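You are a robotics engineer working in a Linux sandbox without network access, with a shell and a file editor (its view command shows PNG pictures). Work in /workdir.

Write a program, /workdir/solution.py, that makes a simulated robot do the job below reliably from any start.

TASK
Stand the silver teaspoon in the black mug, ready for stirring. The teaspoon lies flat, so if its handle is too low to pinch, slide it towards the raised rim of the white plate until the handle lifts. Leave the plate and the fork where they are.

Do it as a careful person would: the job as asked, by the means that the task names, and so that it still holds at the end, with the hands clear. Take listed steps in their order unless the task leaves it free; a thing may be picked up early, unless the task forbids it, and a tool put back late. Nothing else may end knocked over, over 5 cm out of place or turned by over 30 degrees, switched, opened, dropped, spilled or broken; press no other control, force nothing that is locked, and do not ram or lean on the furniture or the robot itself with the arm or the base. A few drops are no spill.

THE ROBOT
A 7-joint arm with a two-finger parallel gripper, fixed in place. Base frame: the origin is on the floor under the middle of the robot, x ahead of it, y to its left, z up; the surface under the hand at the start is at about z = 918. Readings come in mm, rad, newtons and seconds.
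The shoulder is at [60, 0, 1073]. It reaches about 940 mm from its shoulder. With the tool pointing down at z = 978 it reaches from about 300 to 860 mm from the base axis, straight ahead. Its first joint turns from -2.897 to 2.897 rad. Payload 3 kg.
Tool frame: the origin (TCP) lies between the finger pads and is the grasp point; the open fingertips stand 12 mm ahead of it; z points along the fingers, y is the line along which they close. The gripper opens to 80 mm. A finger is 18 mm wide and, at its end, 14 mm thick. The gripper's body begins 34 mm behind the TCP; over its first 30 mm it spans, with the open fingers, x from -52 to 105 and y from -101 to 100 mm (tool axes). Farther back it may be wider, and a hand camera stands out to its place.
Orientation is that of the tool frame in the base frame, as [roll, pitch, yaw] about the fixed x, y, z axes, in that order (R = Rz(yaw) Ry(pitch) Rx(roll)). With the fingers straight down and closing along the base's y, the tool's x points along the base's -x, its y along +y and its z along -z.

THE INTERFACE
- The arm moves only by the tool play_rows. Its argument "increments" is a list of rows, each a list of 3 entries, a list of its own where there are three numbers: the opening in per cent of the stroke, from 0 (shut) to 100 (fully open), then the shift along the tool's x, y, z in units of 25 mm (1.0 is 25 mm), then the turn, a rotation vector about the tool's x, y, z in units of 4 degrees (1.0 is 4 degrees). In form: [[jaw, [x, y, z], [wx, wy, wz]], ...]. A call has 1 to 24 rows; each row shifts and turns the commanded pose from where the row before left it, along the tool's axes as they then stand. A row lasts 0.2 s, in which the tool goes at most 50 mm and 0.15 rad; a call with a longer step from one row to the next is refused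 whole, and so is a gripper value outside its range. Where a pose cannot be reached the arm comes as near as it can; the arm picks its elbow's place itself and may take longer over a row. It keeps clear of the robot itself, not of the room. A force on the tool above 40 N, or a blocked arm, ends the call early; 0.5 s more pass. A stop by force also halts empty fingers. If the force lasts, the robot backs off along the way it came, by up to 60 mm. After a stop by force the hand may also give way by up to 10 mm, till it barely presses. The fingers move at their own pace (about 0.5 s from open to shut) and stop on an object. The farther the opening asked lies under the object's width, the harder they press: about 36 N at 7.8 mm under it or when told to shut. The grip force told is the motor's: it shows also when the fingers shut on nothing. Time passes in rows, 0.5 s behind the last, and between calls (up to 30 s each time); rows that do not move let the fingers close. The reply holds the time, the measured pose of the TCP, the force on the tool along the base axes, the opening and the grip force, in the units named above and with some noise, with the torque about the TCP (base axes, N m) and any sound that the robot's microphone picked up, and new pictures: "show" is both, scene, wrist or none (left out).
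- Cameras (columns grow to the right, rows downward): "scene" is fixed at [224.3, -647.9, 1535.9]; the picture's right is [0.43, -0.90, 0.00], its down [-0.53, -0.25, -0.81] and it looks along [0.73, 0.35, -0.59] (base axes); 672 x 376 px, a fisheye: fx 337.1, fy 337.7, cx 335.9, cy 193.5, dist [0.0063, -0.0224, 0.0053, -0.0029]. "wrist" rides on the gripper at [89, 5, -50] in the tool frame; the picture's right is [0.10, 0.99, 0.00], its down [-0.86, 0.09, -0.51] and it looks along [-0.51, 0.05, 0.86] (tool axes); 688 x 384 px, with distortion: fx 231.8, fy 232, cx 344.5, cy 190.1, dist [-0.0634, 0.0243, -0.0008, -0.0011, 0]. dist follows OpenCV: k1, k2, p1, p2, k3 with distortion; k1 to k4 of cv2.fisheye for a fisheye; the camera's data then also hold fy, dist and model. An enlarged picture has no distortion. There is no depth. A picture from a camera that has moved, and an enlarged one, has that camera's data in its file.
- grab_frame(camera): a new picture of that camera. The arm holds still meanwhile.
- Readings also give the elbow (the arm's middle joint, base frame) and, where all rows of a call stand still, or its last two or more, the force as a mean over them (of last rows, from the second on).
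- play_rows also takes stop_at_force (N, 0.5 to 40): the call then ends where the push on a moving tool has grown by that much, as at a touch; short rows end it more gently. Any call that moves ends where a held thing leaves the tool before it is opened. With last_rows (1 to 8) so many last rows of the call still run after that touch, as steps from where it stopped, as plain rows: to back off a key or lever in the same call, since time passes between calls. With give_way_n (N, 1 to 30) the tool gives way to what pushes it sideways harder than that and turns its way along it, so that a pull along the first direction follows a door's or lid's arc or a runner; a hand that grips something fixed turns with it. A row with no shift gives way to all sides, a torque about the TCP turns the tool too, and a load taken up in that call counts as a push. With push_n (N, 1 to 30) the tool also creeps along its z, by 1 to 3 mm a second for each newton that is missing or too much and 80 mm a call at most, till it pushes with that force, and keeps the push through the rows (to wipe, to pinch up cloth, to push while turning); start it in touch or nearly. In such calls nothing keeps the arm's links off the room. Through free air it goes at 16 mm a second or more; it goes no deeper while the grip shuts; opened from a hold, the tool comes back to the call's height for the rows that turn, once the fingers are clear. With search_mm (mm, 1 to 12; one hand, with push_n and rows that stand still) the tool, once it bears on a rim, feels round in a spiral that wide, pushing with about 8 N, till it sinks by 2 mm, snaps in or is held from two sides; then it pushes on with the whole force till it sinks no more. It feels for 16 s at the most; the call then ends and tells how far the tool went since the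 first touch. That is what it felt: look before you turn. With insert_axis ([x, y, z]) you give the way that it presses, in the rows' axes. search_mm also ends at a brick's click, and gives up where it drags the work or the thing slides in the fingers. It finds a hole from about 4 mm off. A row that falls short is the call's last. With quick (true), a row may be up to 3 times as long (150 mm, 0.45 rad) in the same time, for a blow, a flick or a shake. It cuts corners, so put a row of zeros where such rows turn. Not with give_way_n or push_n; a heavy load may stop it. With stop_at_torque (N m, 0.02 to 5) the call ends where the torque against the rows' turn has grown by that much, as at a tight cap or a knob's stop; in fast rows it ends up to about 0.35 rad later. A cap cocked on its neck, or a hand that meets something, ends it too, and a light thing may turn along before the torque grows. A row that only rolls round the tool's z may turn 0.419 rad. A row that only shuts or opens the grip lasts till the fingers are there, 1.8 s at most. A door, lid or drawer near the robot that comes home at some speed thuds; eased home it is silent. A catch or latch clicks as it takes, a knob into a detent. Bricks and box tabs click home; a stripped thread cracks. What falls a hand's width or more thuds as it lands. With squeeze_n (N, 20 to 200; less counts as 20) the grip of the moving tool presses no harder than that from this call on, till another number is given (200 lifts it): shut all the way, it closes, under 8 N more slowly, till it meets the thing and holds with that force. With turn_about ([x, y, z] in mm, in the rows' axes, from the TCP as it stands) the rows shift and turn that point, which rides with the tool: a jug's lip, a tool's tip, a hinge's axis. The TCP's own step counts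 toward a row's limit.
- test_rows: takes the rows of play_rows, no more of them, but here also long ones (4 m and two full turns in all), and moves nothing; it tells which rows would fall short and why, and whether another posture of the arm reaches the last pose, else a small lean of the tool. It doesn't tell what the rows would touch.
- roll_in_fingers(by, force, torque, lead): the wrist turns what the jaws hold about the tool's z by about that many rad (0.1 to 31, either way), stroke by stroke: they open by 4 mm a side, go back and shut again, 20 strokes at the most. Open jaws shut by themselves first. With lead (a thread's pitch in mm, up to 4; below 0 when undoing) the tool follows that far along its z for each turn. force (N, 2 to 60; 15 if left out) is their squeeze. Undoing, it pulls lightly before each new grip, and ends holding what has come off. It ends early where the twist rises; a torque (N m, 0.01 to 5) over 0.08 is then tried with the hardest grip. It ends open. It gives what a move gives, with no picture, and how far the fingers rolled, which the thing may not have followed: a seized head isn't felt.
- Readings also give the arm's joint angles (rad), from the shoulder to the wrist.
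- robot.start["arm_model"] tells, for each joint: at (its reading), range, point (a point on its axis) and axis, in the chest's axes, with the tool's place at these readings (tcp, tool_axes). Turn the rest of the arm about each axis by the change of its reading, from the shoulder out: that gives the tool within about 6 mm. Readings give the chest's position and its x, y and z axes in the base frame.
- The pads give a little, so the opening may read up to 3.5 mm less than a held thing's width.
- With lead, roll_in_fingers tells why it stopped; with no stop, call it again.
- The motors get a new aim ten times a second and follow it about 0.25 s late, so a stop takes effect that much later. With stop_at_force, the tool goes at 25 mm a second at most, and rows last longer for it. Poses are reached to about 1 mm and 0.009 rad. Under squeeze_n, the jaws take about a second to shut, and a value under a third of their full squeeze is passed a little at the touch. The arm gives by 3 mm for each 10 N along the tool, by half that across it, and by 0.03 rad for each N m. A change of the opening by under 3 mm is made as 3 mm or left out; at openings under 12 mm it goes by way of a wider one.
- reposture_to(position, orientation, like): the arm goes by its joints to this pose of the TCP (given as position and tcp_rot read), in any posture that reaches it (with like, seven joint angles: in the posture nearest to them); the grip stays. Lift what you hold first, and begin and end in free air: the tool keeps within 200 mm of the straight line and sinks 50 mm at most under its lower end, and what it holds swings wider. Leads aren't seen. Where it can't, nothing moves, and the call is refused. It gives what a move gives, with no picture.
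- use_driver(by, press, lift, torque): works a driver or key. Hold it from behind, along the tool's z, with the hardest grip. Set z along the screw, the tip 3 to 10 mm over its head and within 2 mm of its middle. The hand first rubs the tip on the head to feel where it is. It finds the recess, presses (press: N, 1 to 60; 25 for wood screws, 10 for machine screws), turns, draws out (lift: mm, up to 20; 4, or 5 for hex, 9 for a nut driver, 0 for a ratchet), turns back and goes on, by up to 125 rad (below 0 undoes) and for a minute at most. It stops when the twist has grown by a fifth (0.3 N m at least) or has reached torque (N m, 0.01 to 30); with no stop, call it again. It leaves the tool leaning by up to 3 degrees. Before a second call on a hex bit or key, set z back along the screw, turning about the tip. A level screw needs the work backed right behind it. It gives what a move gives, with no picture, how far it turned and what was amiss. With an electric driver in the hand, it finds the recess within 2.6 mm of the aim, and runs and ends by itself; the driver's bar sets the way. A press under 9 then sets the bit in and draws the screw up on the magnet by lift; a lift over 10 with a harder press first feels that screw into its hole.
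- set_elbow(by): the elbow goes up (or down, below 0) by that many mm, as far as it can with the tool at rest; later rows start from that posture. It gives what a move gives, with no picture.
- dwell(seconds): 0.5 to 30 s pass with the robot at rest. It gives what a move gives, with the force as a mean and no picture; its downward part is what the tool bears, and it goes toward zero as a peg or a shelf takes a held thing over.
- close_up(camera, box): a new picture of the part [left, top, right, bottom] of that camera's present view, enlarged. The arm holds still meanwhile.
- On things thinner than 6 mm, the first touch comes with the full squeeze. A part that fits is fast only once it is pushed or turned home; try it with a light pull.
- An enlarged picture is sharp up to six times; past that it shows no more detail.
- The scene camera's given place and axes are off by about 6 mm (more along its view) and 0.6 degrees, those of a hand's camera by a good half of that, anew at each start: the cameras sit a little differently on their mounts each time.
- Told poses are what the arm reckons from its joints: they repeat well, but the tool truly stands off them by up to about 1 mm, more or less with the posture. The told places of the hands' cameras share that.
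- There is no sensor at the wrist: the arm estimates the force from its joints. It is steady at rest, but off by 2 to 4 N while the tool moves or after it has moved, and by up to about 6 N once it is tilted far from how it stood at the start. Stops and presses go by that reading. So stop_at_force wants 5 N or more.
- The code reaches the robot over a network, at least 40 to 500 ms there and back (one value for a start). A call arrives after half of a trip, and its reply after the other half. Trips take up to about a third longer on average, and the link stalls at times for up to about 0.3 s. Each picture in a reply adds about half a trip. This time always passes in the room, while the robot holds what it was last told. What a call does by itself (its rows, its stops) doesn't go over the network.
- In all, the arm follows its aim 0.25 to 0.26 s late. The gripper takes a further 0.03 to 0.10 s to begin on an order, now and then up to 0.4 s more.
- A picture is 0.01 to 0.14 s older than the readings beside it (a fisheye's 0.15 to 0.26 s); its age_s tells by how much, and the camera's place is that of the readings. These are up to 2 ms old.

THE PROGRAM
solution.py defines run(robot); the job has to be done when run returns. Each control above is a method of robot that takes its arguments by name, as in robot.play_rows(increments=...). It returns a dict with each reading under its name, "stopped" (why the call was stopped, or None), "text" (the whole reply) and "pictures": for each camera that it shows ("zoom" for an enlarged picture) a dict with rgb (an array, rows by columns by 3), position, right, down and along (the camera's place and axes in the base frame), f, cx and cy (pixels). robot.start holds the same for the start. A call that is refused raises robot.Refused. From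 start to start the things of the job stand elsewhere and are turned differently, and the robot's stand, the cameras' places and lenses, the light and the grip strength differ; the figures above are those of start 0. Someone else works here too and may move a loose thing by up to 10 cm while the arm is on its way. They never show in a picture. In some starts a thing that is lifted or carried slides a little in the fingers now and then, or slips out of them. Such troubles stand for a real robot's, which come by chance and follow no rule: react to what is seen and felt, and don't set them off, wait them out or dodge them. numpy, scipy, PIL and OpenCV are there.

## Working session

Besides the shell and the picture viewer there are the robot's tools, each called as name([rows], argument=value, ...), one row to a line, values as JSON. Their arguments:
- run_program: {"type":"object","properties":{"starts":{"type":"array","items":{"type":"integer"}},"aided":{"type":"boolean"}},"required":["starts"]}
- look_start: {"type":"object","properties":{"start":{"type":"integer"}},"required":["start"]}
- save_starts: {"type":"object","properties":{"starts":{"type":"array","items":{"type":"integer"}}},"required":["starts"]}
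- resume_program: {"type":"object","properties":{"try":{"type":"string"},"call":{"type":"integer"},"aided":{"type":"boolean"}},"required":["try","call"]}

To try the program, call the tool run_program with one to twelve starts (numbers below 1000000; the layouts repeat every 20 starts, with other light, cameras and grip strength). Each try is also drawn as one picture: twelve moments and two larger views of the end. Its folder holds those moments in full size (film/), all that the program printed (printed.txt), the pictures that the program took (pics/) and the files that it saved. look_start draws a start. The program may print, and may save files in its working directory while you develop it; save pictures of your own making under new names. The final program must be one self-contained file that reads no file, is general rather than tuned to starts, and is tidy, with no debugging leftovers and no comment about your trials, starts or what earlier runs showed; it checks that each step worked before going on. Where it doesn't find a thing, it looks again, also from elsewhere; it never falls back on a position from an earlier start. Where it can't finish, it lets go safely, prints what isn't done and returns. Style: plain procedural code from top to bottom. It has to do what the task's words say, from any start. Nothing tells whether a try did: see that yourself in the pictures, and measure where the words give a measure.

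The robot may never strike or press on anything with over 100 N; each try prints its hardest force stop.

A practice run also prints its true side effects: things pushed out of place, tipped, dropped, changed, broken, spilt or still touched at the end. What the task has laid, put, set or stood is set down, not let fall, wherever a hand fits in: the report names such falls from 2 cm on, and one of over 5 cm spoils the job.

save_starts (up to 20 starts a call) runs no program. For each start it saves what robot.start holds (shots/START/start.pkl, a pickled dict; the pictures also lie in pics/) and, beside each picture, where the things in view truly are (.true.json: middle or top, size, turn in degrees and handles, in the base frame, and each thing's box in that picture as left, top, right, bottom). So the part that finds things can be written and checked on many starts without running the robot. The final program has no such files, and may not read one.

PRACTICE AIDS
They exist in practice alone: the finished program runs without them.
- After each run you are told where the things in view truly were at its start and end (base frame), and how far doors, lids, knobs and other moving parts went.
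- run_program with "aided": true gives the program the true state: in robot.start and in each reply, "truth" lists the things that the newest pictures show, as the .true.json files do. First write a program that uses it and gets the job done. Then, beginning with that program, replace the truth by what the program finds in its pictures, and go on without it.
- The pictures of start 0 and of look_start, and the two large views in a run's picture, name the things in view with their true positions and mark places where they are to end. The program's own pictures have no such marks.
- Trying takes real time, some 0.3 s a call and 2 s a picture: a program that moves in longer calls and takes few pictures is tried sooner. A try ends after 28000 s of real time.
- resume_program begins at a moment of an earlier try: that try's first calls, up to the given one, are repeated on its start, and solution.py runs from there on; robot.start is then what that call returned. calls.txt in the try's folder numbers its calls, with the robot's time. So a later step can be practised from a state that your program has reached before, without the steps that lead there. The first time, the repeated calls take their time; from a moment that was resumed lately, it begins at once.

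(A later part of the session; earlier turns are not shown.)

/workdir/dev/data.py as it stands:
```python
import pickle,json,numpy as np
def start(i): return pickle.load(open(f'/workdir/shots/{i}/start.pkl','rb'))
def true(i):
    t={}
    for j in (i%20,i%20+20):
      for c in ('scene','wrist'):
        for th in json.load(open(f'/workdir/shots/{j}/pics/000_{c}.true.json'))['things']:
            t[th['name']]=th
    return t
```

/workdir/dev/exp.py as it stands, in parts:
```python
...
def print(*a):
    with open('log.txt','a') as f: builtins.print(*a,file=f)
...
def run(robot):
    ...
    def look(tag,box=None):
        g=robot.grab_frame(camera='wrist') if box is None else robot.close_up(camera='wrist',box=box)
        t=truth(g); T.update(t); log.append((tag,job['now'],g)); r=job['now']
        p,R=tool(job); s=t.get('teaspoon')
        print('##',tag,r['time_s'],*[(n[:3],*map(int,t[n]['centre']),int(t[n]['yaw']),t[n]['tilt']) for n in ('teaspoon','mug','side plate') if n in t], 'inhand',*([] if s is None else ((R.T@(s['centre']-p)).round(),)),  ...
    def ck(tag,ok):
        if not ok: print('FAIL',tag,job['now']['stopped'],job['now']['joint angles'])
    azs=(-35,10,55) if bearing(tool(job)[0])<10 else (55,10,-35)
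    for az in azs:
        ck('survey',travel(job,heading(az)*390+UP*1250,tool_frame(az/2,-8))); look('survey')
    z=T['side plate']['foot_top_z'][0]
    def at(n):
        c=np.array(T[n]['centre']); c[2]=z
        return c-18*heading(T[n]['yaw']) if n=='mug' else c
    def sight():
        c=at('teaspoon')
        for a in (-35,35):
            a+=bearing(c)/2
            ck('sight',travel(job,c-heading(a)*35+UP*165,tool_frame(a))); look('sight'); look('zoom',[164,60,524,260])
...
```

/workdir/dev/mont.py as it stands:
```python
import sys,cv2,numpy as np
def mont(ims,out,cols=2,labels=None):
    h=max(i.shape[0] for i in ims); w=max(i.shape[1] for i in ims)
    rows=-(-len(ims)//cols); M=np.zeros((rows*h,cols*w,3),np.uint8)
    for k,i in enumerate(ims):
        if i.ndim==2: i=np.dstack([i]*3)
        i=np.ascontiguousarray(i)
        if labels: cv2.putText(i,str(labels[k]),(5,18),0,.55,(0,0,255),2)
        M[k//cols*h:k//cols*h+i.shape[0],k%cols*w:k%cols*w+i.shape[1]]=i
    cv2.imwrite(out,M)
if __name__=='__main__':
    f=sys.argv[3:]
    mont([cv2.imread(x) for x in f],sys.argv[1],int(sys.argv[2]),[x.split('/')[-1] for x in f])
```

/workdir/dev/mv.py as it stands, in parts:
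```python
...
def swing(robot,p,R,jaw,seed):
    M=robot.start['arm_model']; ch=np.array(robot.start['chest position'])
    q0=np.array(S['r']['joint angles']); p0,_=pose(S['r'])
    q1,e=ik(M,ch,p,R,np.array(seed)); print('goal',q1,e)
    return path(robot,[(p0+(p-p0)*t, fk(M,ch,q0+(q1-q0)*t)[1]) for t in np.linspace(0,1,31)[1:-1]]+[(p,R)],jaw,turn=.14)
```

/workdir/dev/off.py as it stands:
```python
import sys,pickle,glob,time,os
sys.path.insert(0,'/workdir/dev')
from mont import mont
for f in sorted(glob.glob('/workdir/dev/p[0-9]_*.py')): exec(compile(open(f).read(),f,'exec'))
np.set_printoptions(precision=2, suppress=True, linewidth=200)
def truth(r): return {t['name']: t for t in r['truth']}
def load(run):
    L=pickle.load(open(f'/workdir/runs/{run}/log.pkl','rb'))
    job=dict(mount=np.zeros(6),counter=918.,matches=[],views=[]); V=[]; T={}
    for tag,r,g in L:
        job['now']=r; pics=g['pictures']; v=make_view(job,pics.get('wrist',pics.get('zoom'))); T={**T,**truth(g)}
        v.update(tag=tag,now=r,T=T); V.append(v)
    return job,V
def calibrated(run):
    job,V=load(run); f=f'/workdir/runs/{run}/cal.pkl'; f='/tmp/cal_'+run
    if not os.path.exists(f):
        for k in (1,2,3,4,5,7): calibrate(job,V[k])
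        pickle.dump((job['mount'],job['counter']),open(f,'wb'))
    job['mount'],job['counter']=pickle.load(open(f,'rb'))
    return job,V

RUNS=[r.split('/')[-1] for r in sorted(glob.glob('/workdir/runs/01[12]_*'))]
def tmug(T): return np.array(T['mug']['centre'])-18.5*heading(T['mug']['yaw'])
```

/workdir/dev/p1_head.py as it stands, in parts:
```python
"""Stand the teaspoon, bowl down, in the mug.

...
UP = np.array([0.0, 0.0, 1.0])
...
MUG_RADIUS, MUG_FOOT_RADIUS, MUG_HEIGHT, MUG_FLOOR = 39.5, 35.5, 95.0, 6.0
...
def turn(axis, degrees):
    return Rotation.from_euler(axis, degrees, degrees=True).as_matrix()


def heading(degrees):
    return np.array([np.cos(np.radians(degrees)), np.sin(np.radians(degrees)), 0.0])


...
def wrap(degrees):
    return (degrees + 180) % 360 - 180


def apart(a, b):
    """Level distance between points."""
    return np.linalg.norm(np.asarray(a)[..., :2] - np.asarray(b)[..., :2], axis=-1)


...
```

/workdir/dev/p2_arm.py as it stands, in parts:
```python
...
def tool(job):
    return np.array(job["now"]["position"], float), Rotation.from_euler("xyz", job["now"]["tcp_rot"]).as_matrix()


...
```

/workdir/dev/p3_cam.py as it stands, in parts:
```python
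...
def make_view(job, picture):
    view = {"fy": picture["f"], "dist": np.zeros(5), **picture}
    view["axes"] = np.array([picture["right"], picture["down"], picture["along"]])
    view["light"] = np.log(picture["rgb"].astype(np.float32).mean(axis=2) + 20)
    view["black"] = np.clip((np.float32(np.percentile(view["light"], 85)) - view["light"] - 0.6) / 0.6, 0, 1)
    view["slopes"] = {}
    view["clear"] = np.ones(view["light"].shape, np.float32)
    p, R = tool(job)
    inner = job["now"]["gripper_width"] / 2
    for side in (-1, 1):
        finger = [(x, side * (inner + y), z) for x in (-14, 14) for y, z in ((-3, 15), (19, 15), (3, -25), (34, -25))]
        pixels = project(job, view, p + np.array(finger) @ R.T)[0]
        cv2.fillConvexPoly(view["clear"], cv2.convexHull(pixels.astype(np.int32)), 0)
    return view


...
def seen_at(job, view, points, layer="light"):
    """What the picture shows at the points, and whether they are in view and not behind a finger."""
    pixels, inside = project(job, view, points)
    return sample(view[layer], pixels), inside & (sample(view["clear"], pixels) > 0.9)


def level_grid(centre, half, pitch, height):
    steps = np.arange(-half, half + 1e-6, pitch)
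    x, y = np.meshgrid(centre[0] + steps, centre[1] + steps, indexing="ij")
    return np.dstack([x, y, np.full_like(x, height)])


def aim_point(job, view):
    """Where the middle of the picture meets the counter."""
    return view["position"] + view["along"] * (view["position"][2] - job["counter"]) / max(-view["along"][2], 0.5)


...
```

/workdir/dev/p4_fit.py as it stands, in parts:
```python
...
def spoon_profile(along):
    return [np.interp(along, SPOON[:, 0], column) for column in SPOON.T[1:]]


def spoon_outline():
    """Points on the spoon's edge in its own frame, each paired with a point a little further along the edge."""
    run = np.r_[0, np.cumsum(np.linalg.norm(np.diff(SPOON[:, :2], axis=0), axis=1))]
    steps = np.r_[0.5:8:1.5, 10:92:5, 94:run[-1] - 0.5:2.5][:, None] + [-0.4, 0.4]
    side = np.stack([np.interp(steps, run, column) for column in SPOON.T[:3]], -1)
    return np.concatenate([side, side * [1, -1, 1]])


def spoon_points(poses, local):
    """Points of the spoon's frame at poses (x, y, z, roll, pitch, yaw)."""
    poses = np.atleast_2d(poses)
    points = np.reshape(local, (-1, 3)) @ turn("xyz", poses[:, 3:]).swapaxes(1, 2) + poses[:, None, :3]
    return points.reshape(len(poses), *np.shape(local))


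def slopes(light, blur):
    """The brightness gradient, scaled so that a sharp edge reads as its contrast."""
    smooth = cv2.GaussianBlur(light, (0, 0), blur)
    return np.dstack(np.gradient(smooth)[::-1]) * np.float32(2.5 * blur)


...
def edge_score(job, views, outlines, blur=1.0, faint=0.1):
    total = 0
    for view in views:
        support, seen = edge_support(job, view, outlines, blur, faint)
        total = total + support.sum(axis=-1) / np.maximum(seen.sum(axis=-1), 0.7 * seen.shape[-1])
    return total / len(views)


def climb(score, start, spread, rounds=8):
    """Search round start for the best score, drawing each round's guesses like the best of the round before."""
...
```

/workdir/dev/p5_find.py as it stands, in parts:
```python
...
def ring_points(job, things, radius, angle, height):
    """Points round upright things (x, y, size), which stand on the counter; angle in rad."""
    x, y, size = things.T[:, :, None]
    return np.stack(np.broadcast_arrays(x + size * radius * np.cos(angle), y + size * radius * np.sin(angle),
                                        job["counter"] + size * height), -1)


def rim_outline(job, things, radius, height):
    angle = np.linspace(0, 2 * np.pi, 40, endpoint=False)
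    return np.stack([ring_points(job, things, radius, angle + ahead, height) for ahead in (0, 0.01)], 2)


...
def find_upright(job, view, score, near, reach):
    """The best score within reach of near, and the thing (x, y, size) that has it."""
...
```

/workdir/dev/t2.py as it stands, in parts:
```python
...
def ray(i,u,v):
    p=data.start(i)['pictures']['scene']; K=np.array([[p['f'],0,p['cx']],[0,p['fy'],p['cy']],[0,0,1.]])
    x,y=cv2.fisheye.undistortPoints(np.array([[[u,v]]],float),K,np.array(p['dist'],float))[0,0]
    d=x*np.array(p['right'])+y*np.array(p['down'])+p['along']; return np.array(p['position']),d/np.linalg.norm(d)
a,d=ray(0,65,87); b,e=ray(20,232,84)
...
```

View /workdir/pics/top.png

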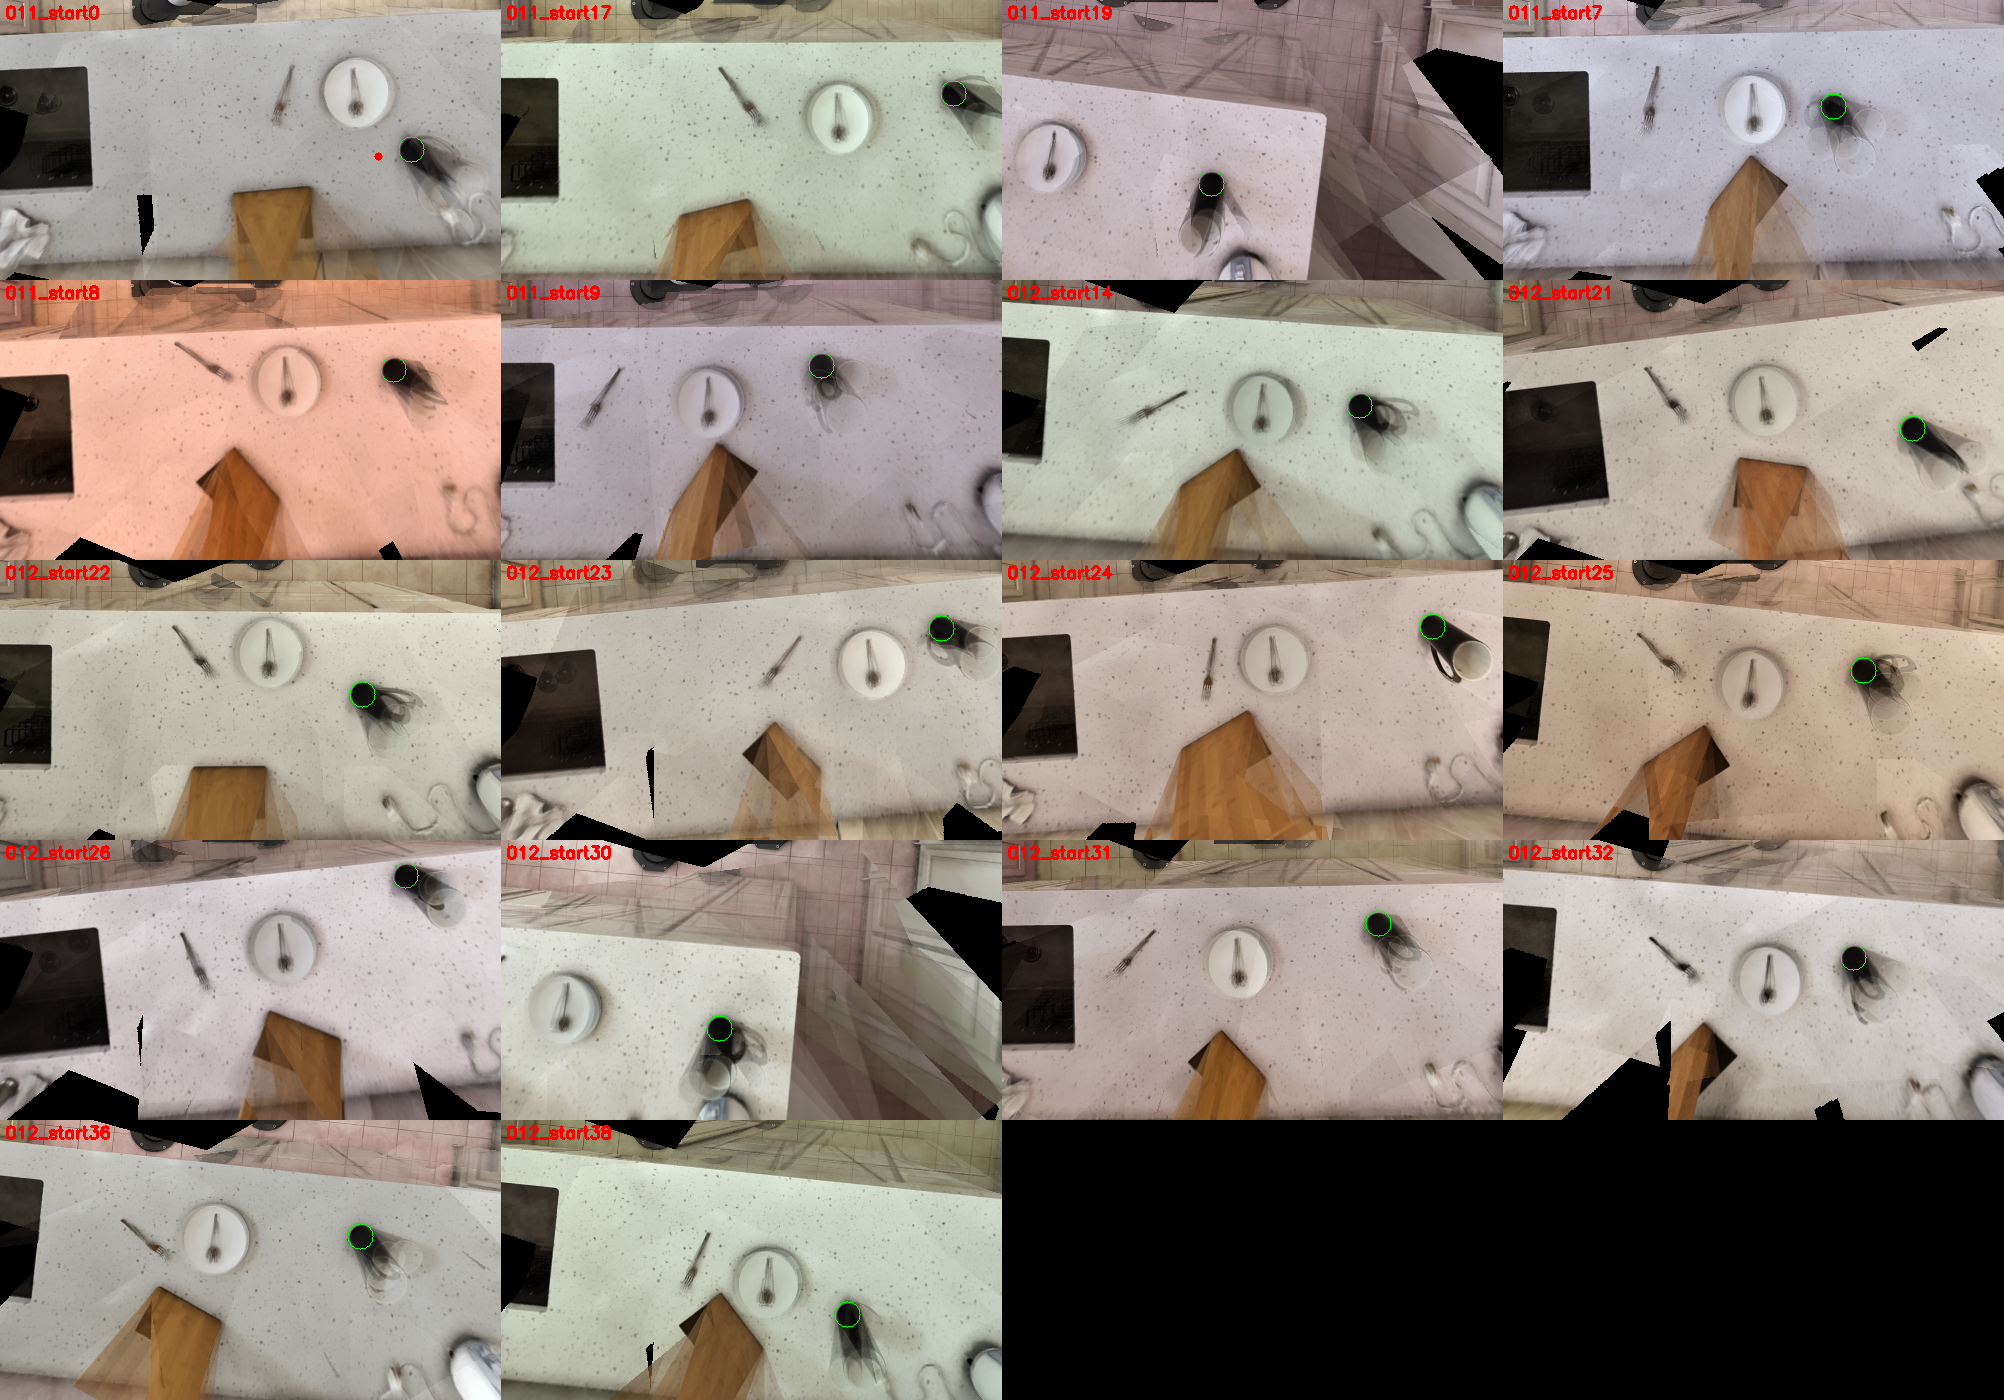

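```bash
cd /workdir; cat > dev/p6_spoon.py <<'E'


# ---------------------------------------------------------------- spoon

def spoon_template(yaw, pitch):
    """Weights for a top view: positive on the handle and the bowl, negative round them and beyond the ends."""
    x, y, _ = np.moveaxis(level_grid((0, 0), 100, pitch, 0) @ turn("z", yaw), -1, 0)
    body = (np.abs(x) < 70) & (np.abs(y) < spoon_profile(x)[0] + 0.5)
    away = ndimage.distance_transform_edt(~body) * pitch
    band = (away > 4) & (away < 12)
    parts = [(0.5, body & (x < 22)), (0.5, body & (x >= 22)), (-0.5, band & (x < 22)), (-0.5, band & (x >= 22)),
             (-0.4, (np.abs(x + 90) < 10) & (np.abs(y) < 6)), (-0.6, (np.abs(x - 86) < 10) & (np.abs(y) < 12))]
    return sum(weight * part / part.sum() for weight, part in parts).astype(np.float32)


def glimpse_spoon(job, view, near, reach):
    """The pose of what looks most like a lying spoon within reach of near, or None."""
    pitch = 2.0
    grid = level_grid(near, reach + 100, pitch, job["counter"] + 14)
    light, seen = seen_at(job, view, grid)
    slender = cv2.morphologyEx(light, cv2.MORPH_BLACKHAT, cv2.getStructuringElement(cv2.MORPH_ELLIPSE, (21, 21)))
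    dark = np.where(seen, np.clip((slender - 0.15) / 0.25, 0, 1), np.float32(0.3))
    allowed = apart(grid, near) < reach
    for other in job["not spoons"]:
        allowed &= apart(grid, other) > 30
    best, found = 0.35, None
    for yaw in range(-180, 180, 4):
        fit = cv2.filter2D(dark, -1, spoon_template(yaw, pitch)) * allowed - 0.15 * apart(grid, near) / reach
        if fit.max() > best:
            x, y, z = grid[np.unravel_index(fit.argmax(), fit.shape)]
            best, found = fit.max(), np.array([x, y, z - 8, 0, 0, yaw])
    return found


def fit_lying_spoon(job, views, starts):
    """The best score and pose of the spoon's outline near any of the starts."""
    outline = spoon_outline()
    fits = []
    for start in starts:
        pose = climb(lambda poses: edge_score(job, views, spoon_points(poses, outline[::2]), 2.5),
                     start, np.array([4, 4, 4, 5, 3, 2]), rounds=6)
        pose = climb(lambda poses: edge_score(job, views, spoon_points(poses, outline), 1.2),
                     pose, np.array([1, 1, 1, 3, 1, 0.5]), rounds=6)
        fits.append((edge_score(job, views, spoon_points(pose, outline), 1.2)[0], pose))
    return max(fits, key=lambda fit: fit[0])


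def runs_on(job, views, pose):
    """How strongly edges carry on past either end, as those of a fork do."""
    lines = np.array([[(x, y, 5), (x + 1, y, 5)] for x in range(76, 92, 3) for y in (-6, -4, 4, 6)], float)
    return max(edge_score(job, views, spoon_points(pose, lines * [end, 1, 1]), 1.2)[0] for end in (-1, 1))


def fit_held_spoon(job, view):
    """The best score for the spoon between the pads, and the place of its tip in the tool frame."""
    p, R = tool(job)
    outline = spoon_outline()

    def in_tool(grips, local):
        """A grip is the pinched place on the spoon, a shift towards one finger, and roll, skew and swing."""
        frames = turn("xyz", grips[:, 2:])
        places = grips[:, 1:2] * UP - frames[:, :, 0] * grips[:, :1] - frames[:, :, 2] * 1.5
        return spoon_points(np.c_[places, grips[:, 2:]], local) @ turn("x", 90).T

    def score(grips, blur=1.2):
        return edge_score(job, [view], p + in_tool(grips, outline) @ R.T, blur)

    roll = 90 if face_up(job["spoon"]) else -90
    grips = np.array([(place, 0, roll, 0, swing) for place in range(-68, -15, 4) for swing in range(20, 150, 2)])
    grip = climb(score, grips[score(grips, 2.5).argmax()], np.array([3, 0.5, 6, 1.5, 2]))[None]
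    return score(grip)[0], in_tool(grip, (70, 0, 7))[0]


def standing_score(job, views):
    """How well two of the views agree on a handle that leans on the mug's rim and stands out of it."""
    around, lean, skew = np.radians(np.mgrid[0:360:4, 10:36:5, -40:41:20]).reshape(3, -1)
    root = ring_points(job, job["mug"][None], MUG_RADIUS - 5, around, MUG_HEIGHT)[0]
    direction = np.c_[np.sin(lean) * np.cos(around + skew), np.sin(lean) * np.sin(around + skew), np.cos(lean)]
    line = root[:, None] + direction[:, None] * np.arange(6, 40, 3)[:, None]
    scores = []
    for view in views:
        across = np.cross(direction, root - view["position"])
        across /= np.linalg.norm(across, axis=1, keepdims=True)
        left, right, *middle = [seen_at(job, view, line + across[:, None] * offset)[0] for offset in (-8, 8, -2, 0, 2)]
        ridge = np.abs(middle - (left + right) / 2).max(axis=0) - np.abs(left - right)
        scores.append((np.clip(ridge / 0.25, 0, 1) * seen_at(job, view, line)[1]).mean(axis=1))
    return np.sort(scores, axis=0)[-2].max()
E
python - <<'E'
s=open('/workdir/dev/p4_fit.py').read()
s=s.replace('def slopes(','''def face_up(pose):
    return abs(wrap(pose[3])) < 90


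def slopes(''')
open('/workdir/dev/p4_fit.py','w').write(s)
s=open('/workdir/dev/off.py').read()
s=s.replace("views=[]); V=[]","views=[],spoon=np.zeros(6)); job['not spoons']=[]; V=[]")
open('/workdir/dev/off.py','w').write(s)
E
cat > dev/t.py <<'E'
from off import *
for run in RUNS[int(sys.argv[1])::2]:
    job,V=calibrated(run); T=V[5]['T']; z=T['side plate']['foot_top_z'][0]; m=tmug(T)
    out=[]
    for v in V:
        if v['tag'] in('high','facing','short','over') and v['now']['gripper_width']>1:
            job['now']=v['now']; p,R=tool(job); t0=time.time()
            s,tip=fit_held_spoon(job,v)
            out.append(f"{v['tag'][:2]} {s:.2f} {tip.round()}|")
    print(run[-7:],'H',*out)
    out=[]
    for v in V:
        if v['tag'] in('over','half','down'):
            f=lambda g: edge_score(job,[v],rim_outline(job,g,MUG_RADIUS-1,MUG_HEIGHT-.5),1.5,.2)
            x=climb(f,np.r_[m[:2],1],np.array([3,3,.01]),4)
            neg=max(f(climb(f,np.r_[(m+heading(a)*30)[:2],1],np.array([3,3,.01]),4)[None])[0] for a in range(0,360,45))
            out.append(f"{v['tag'][:2]} {f(x[None])[0]:.2f} {apart(x,m):3.0f} {x[2]:.2f} neg {neg:.2f}|")
    print(run[-7:],'M',*out)
    s,job['mug']=find_upright(job,V[4],mug_score,m,130)
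    vs=[v for v in V if v['tag']=='end']
    neg=[v for v in V[:4] if seen_at(job,v,m[None]+UP*50)[1][0]]
    print(run[-7:],'S',neg and round(standing_score(job,[V[4],*neg]),2), vs and round(standing_score(job,vs),2))
    out=[]
    for k in (5,7,10,12):
        t=V[k]['T']['teaspoon']; x=glimpse_spoon(job,V[k],aim_point(job,V[k]),160); out.append('None' if x is None else round(apart(x,t['centre'])))
        if k in (5,10):
            vs=[V[k+1],V[k+3]]; s,y=fit_lying_spoon(job,vs,[x,x+[0,0,6,0,8,0]]); out.append(f'{s:.2f} {runs_on(job,vs,y):.2f}')
    print(run[-7:],'G',*out)
E
(OMP_NUM_THREADS=1 python dev/t.py 0 > /tmp/a & OMP_NUM_THREADS=1 python dev/t.py 1 > /tmp/b; wait); cat /tmp/a /tmp/b | sort -k2,2 -s
```

```text
_start0 G 3 0.58 -0.04 1 2 0.58 0.01 4
start19 G 4 0.58 -0.02 1 1 0.62 0.00 3
_start8 G 2 0.58 -0.01 3 3 0.55 -0.03 3
start14 G 2 0.56 -0.03 2 1 0.57 0.00 3
start22 G 1 0.59 -0.02 1 3 0.61 0.00 2
start24 G 3 0.59 -0.04 3 2 0.57 -0.00 2
start26 G 2 0.57 -0.03 0 2 0.57 0.00 3
start31 G 2 0.64 -0.03 3 3 0.66 0.00 1
start36 G 3 0.52 -0.02 2 1 0.52 0.00 4
start17 G 4 0.57 -0.03 2 3 0.58 0.03 3
_start7 G 3 0.59 -0.03 1 1 0.59 0.00 3
_start9 G 1 0.59 -0.03 2 3 0.52 0.01 2
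start21 G 3 0.58 -0.03 3 2 0.57 0.00 2
start23 G 1 0.56 -0.02 3 3 0.55 0.02 3
start25 G 2 0.56 -0.05 2 1 0.54 0.01 1
start30 G 5 0.56 -0.02 1 1 0.57 0.00 3
start32 G 1 0.76 -0.00 2 3 0.73 0.00 2
start38 G 3 0.59 -0.02 0 2 0.59 0.00 2
_start0 H hi 0.65 [89. -2. 85.]| fa 0.51 [88. -2. 86.]| ov 0.40 [85. -2. 88.]|
start19 H hi 0.73 [88.  1. 85.]| fa 0.53 [88.  1. 85.]| ov 0.50 [88.  1. 86.]|
_start8 H hi 0.66 [90. -0. 85.]| fa 0.63 [89. -0. 86.]| ov 0.61 [89. -0. 87.]|
start14 H hi 0.71 [88. -1. 84.]| fa 0.57 [86. -1. 85.]| sh 0.51 [87. -1. 85.]| ov 0.54 [86. -2. 86.]|
start22 H
start24 H hi 0.66 [88. -0. 85.]| fa 0.57 [88. -1. 85.]| sh 0.52 [89. -1. 86.]| ov 0.51 [86. -2. 88.]|
start26 H hi 0.68 [90.  0. 86.]| fa 0.63 [90.  1. 85.]| sh 0.62 [90.  2. 86.]| ov 0.57 [90.  1. 86.]|
start31 H
start36 H
start17 H hi 0.68 [89.  1. 84.]| fa 0.67 [88. -1. 84.]| ov 0.53 [87. -1. 85.]|
_start7 H hi 0.64 [90.  2. 82.]| fa 0.53 [90.  2. 83.]| ov 0.34 [ 77.  -3. 106.]|
_start9 H
start21 H hi 0.65 [89.  1. 83.]| fa 0.47 [89.  1. 82.]| sh 0.67 [86.  1. 86.]| ov 0.77 [88.  0. 83.]|
start23 H hi 0.63 [81.  1. 89.]| fa 0.49 [70.  1. 92.]| sh 0.43 [69.  1. 89.]| ov 0.51 [70.  1. 89.]|
start25 H
start30 H hi 0.75 [88.  1. 87.]| fa 0.39 [ 71.   8. 119.]| sh 0.48 [91.  1. 66.]| ov 0.38 [ 70.   1. 122.]|
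start32 H hi 0.84 [89.  2. 87.]| fa 0.79 [89.  2. 87.]| sh 0.71 [90.  3. 86.]| ov 0.77 [88.  3. 87.]|
start38 H hi 0.72 [88. -1. 87.]| fa 0.54 [87. -1. 88.]| sh 0.53 [88. -1. 86.]| ov 0.43 [87. -1. 89.]|
_start0 M ov 0.44   2 1.00 neg 0.33| ha 0.58   2 1.01 neg 0.21| do 0.48   2 1.02 neg 0.47|
start19 M ov 0.17   4 0.99 neg 0.14| ha 0.58   1 1.01 neg 0.48| do 0.46   5 1.02 neg 0.43|
_start8 M ov 0.40   2 1.01 neg 0.32| ha 0.51   3 0.99 neg 0.17| do 0.41   7 1.01 neg 0.30|
start14 M ov 0.11   5 0.99 neg 0.15| ha 0.53   3 1.02 neg 0.43| do 0.40   4 1.02 neg 0.40|
start22 M
start24 M ov 0.32   2 1.01 neg 0.20| ha 0.60   2 1.01 neg 0.23| do 0.47   5 1.01 neg 0.32|
start26 M ov 0.25   3 1.01 neg 0.15| ha 0.57   1 1.00 neg 0.25| do 0.39   4 1.02 neg 0.28|
start31 M
start36 M
start17 M ov 0.36   1 1.02 neg 0.16| ha 0.55   2 1.01 neg 0.23| do 0.47   3 1.02 neg 0.36|
_start7 M ov 0.25   3 1.00 neg 0.13| ha 0.51   4 1.00 neg 0.25| do 0.43   2 1.01 neg 0.42|
_start9 M
start21 M ov 0.22   4 1.00 neg 0.13| ha 0.50   1 1.01 neg 0.45| do 0.47   2 1.01 neg 0.34|
start23 M ov 0.38   2 0.99 neg 0.17| ha 0.58   2 0.96 neg 0.20| do 0.59   2 0.99 neg 0.26|
start25 M
start30 M ov 0.18   0 1.00 neg 0.17| ha 0.59   0 1.01 neg 0.29| do 0.50   2 1.01 neg 0.29|
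start32 M ov 0.16   4 1.02 neg 0.11| ha 0.61   1 1.02 neg 0.24| do 0.44   2 1.01 neg 0.30|
start38 M ov 0.21   3 1.01 neg 0.14| ha 0.56   1 1.02 neg 0.54| do 0.44   3 1.02 neg 0.41|
_start0 S 0.2 0.87
start19 S 0.32 0.66
_start8 S 0.26 1.0
start14 S 0.26 1.0
start22 S 0.51 []
start24 S [] 1.0
start26 S 0.88 1.0
start31 S 0.62 []
start36 S 0.43 []
start17 S 0.42 1.0
_start7 S 0.41 1.0
_start9 S 1.0 []
start21 S 0.3 0.89
start23 S 0.33 0.88
start25 S 0.54 []
start30 S 0.55 0.8
start32 S 0.39 1.0
start38 S 0.38 1.0
```

```bash
cd /workdir; cat > dev/t2.py <<'E'
from off import *
import data
def ray(i,u,v):
    p=data.start(i)['pictures']['scene']; K=np.array([[p['f'],0,p['cx']],[0,p['fy'],p['cy']],[0,0,1.]])
    x,y=cv2.fisheye.undistortPoints(np.array([[[u,v]]],float),K,np.array(p['dist'],float))[0,0]
    d=x*np.array(p['right'])+y*np.array(p['down'])+p['along']; return np.array(p['position']),d/np.linalg.norm(d)
for i,u,v in ((21,69,148.5),(21,82,148),(0,16,50)):
    a,d=ray(i,u,v); p=np.array(data.start(i)['position']); t=(p-a)[:2]@d[:2]/(d[:2]@d[:2]); print(a+d*t-p)
job,V=calibrated('012_start38'); print(V[5]['along'],V[6]['along'],V[6]['f'],V[6]['cx'],V[6]['cy'],V[6]['rgb'].shape)
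ims=[]
for run in RUNS[::2]:
    job,V=load(run); v=V[2]; c=cv2.blur(v['rgb'].astype(np.float32),(5,5))+20; w=np.log(c[...,0]/c[...,2]); w-=np.median(w[v['light']>np.median(v['light'])])
    im=v['rgb'][...,::-1].copy(); im[w>.45]=(255,0,0); ims.append(im)
mont(ims,'pics/w.png',3)
E
python dev/t2.py
```

```text
[  5.19  -2.66 289.56]
[ 30.8  -17.39 281.43]
[  5.51  -1.15 279.94]
[ 0.54 -0.27 -0.8 ] [ 0.54 -0.27 -0.8 ] 527.0 316.7 254.5 (382, 688, 3)
```

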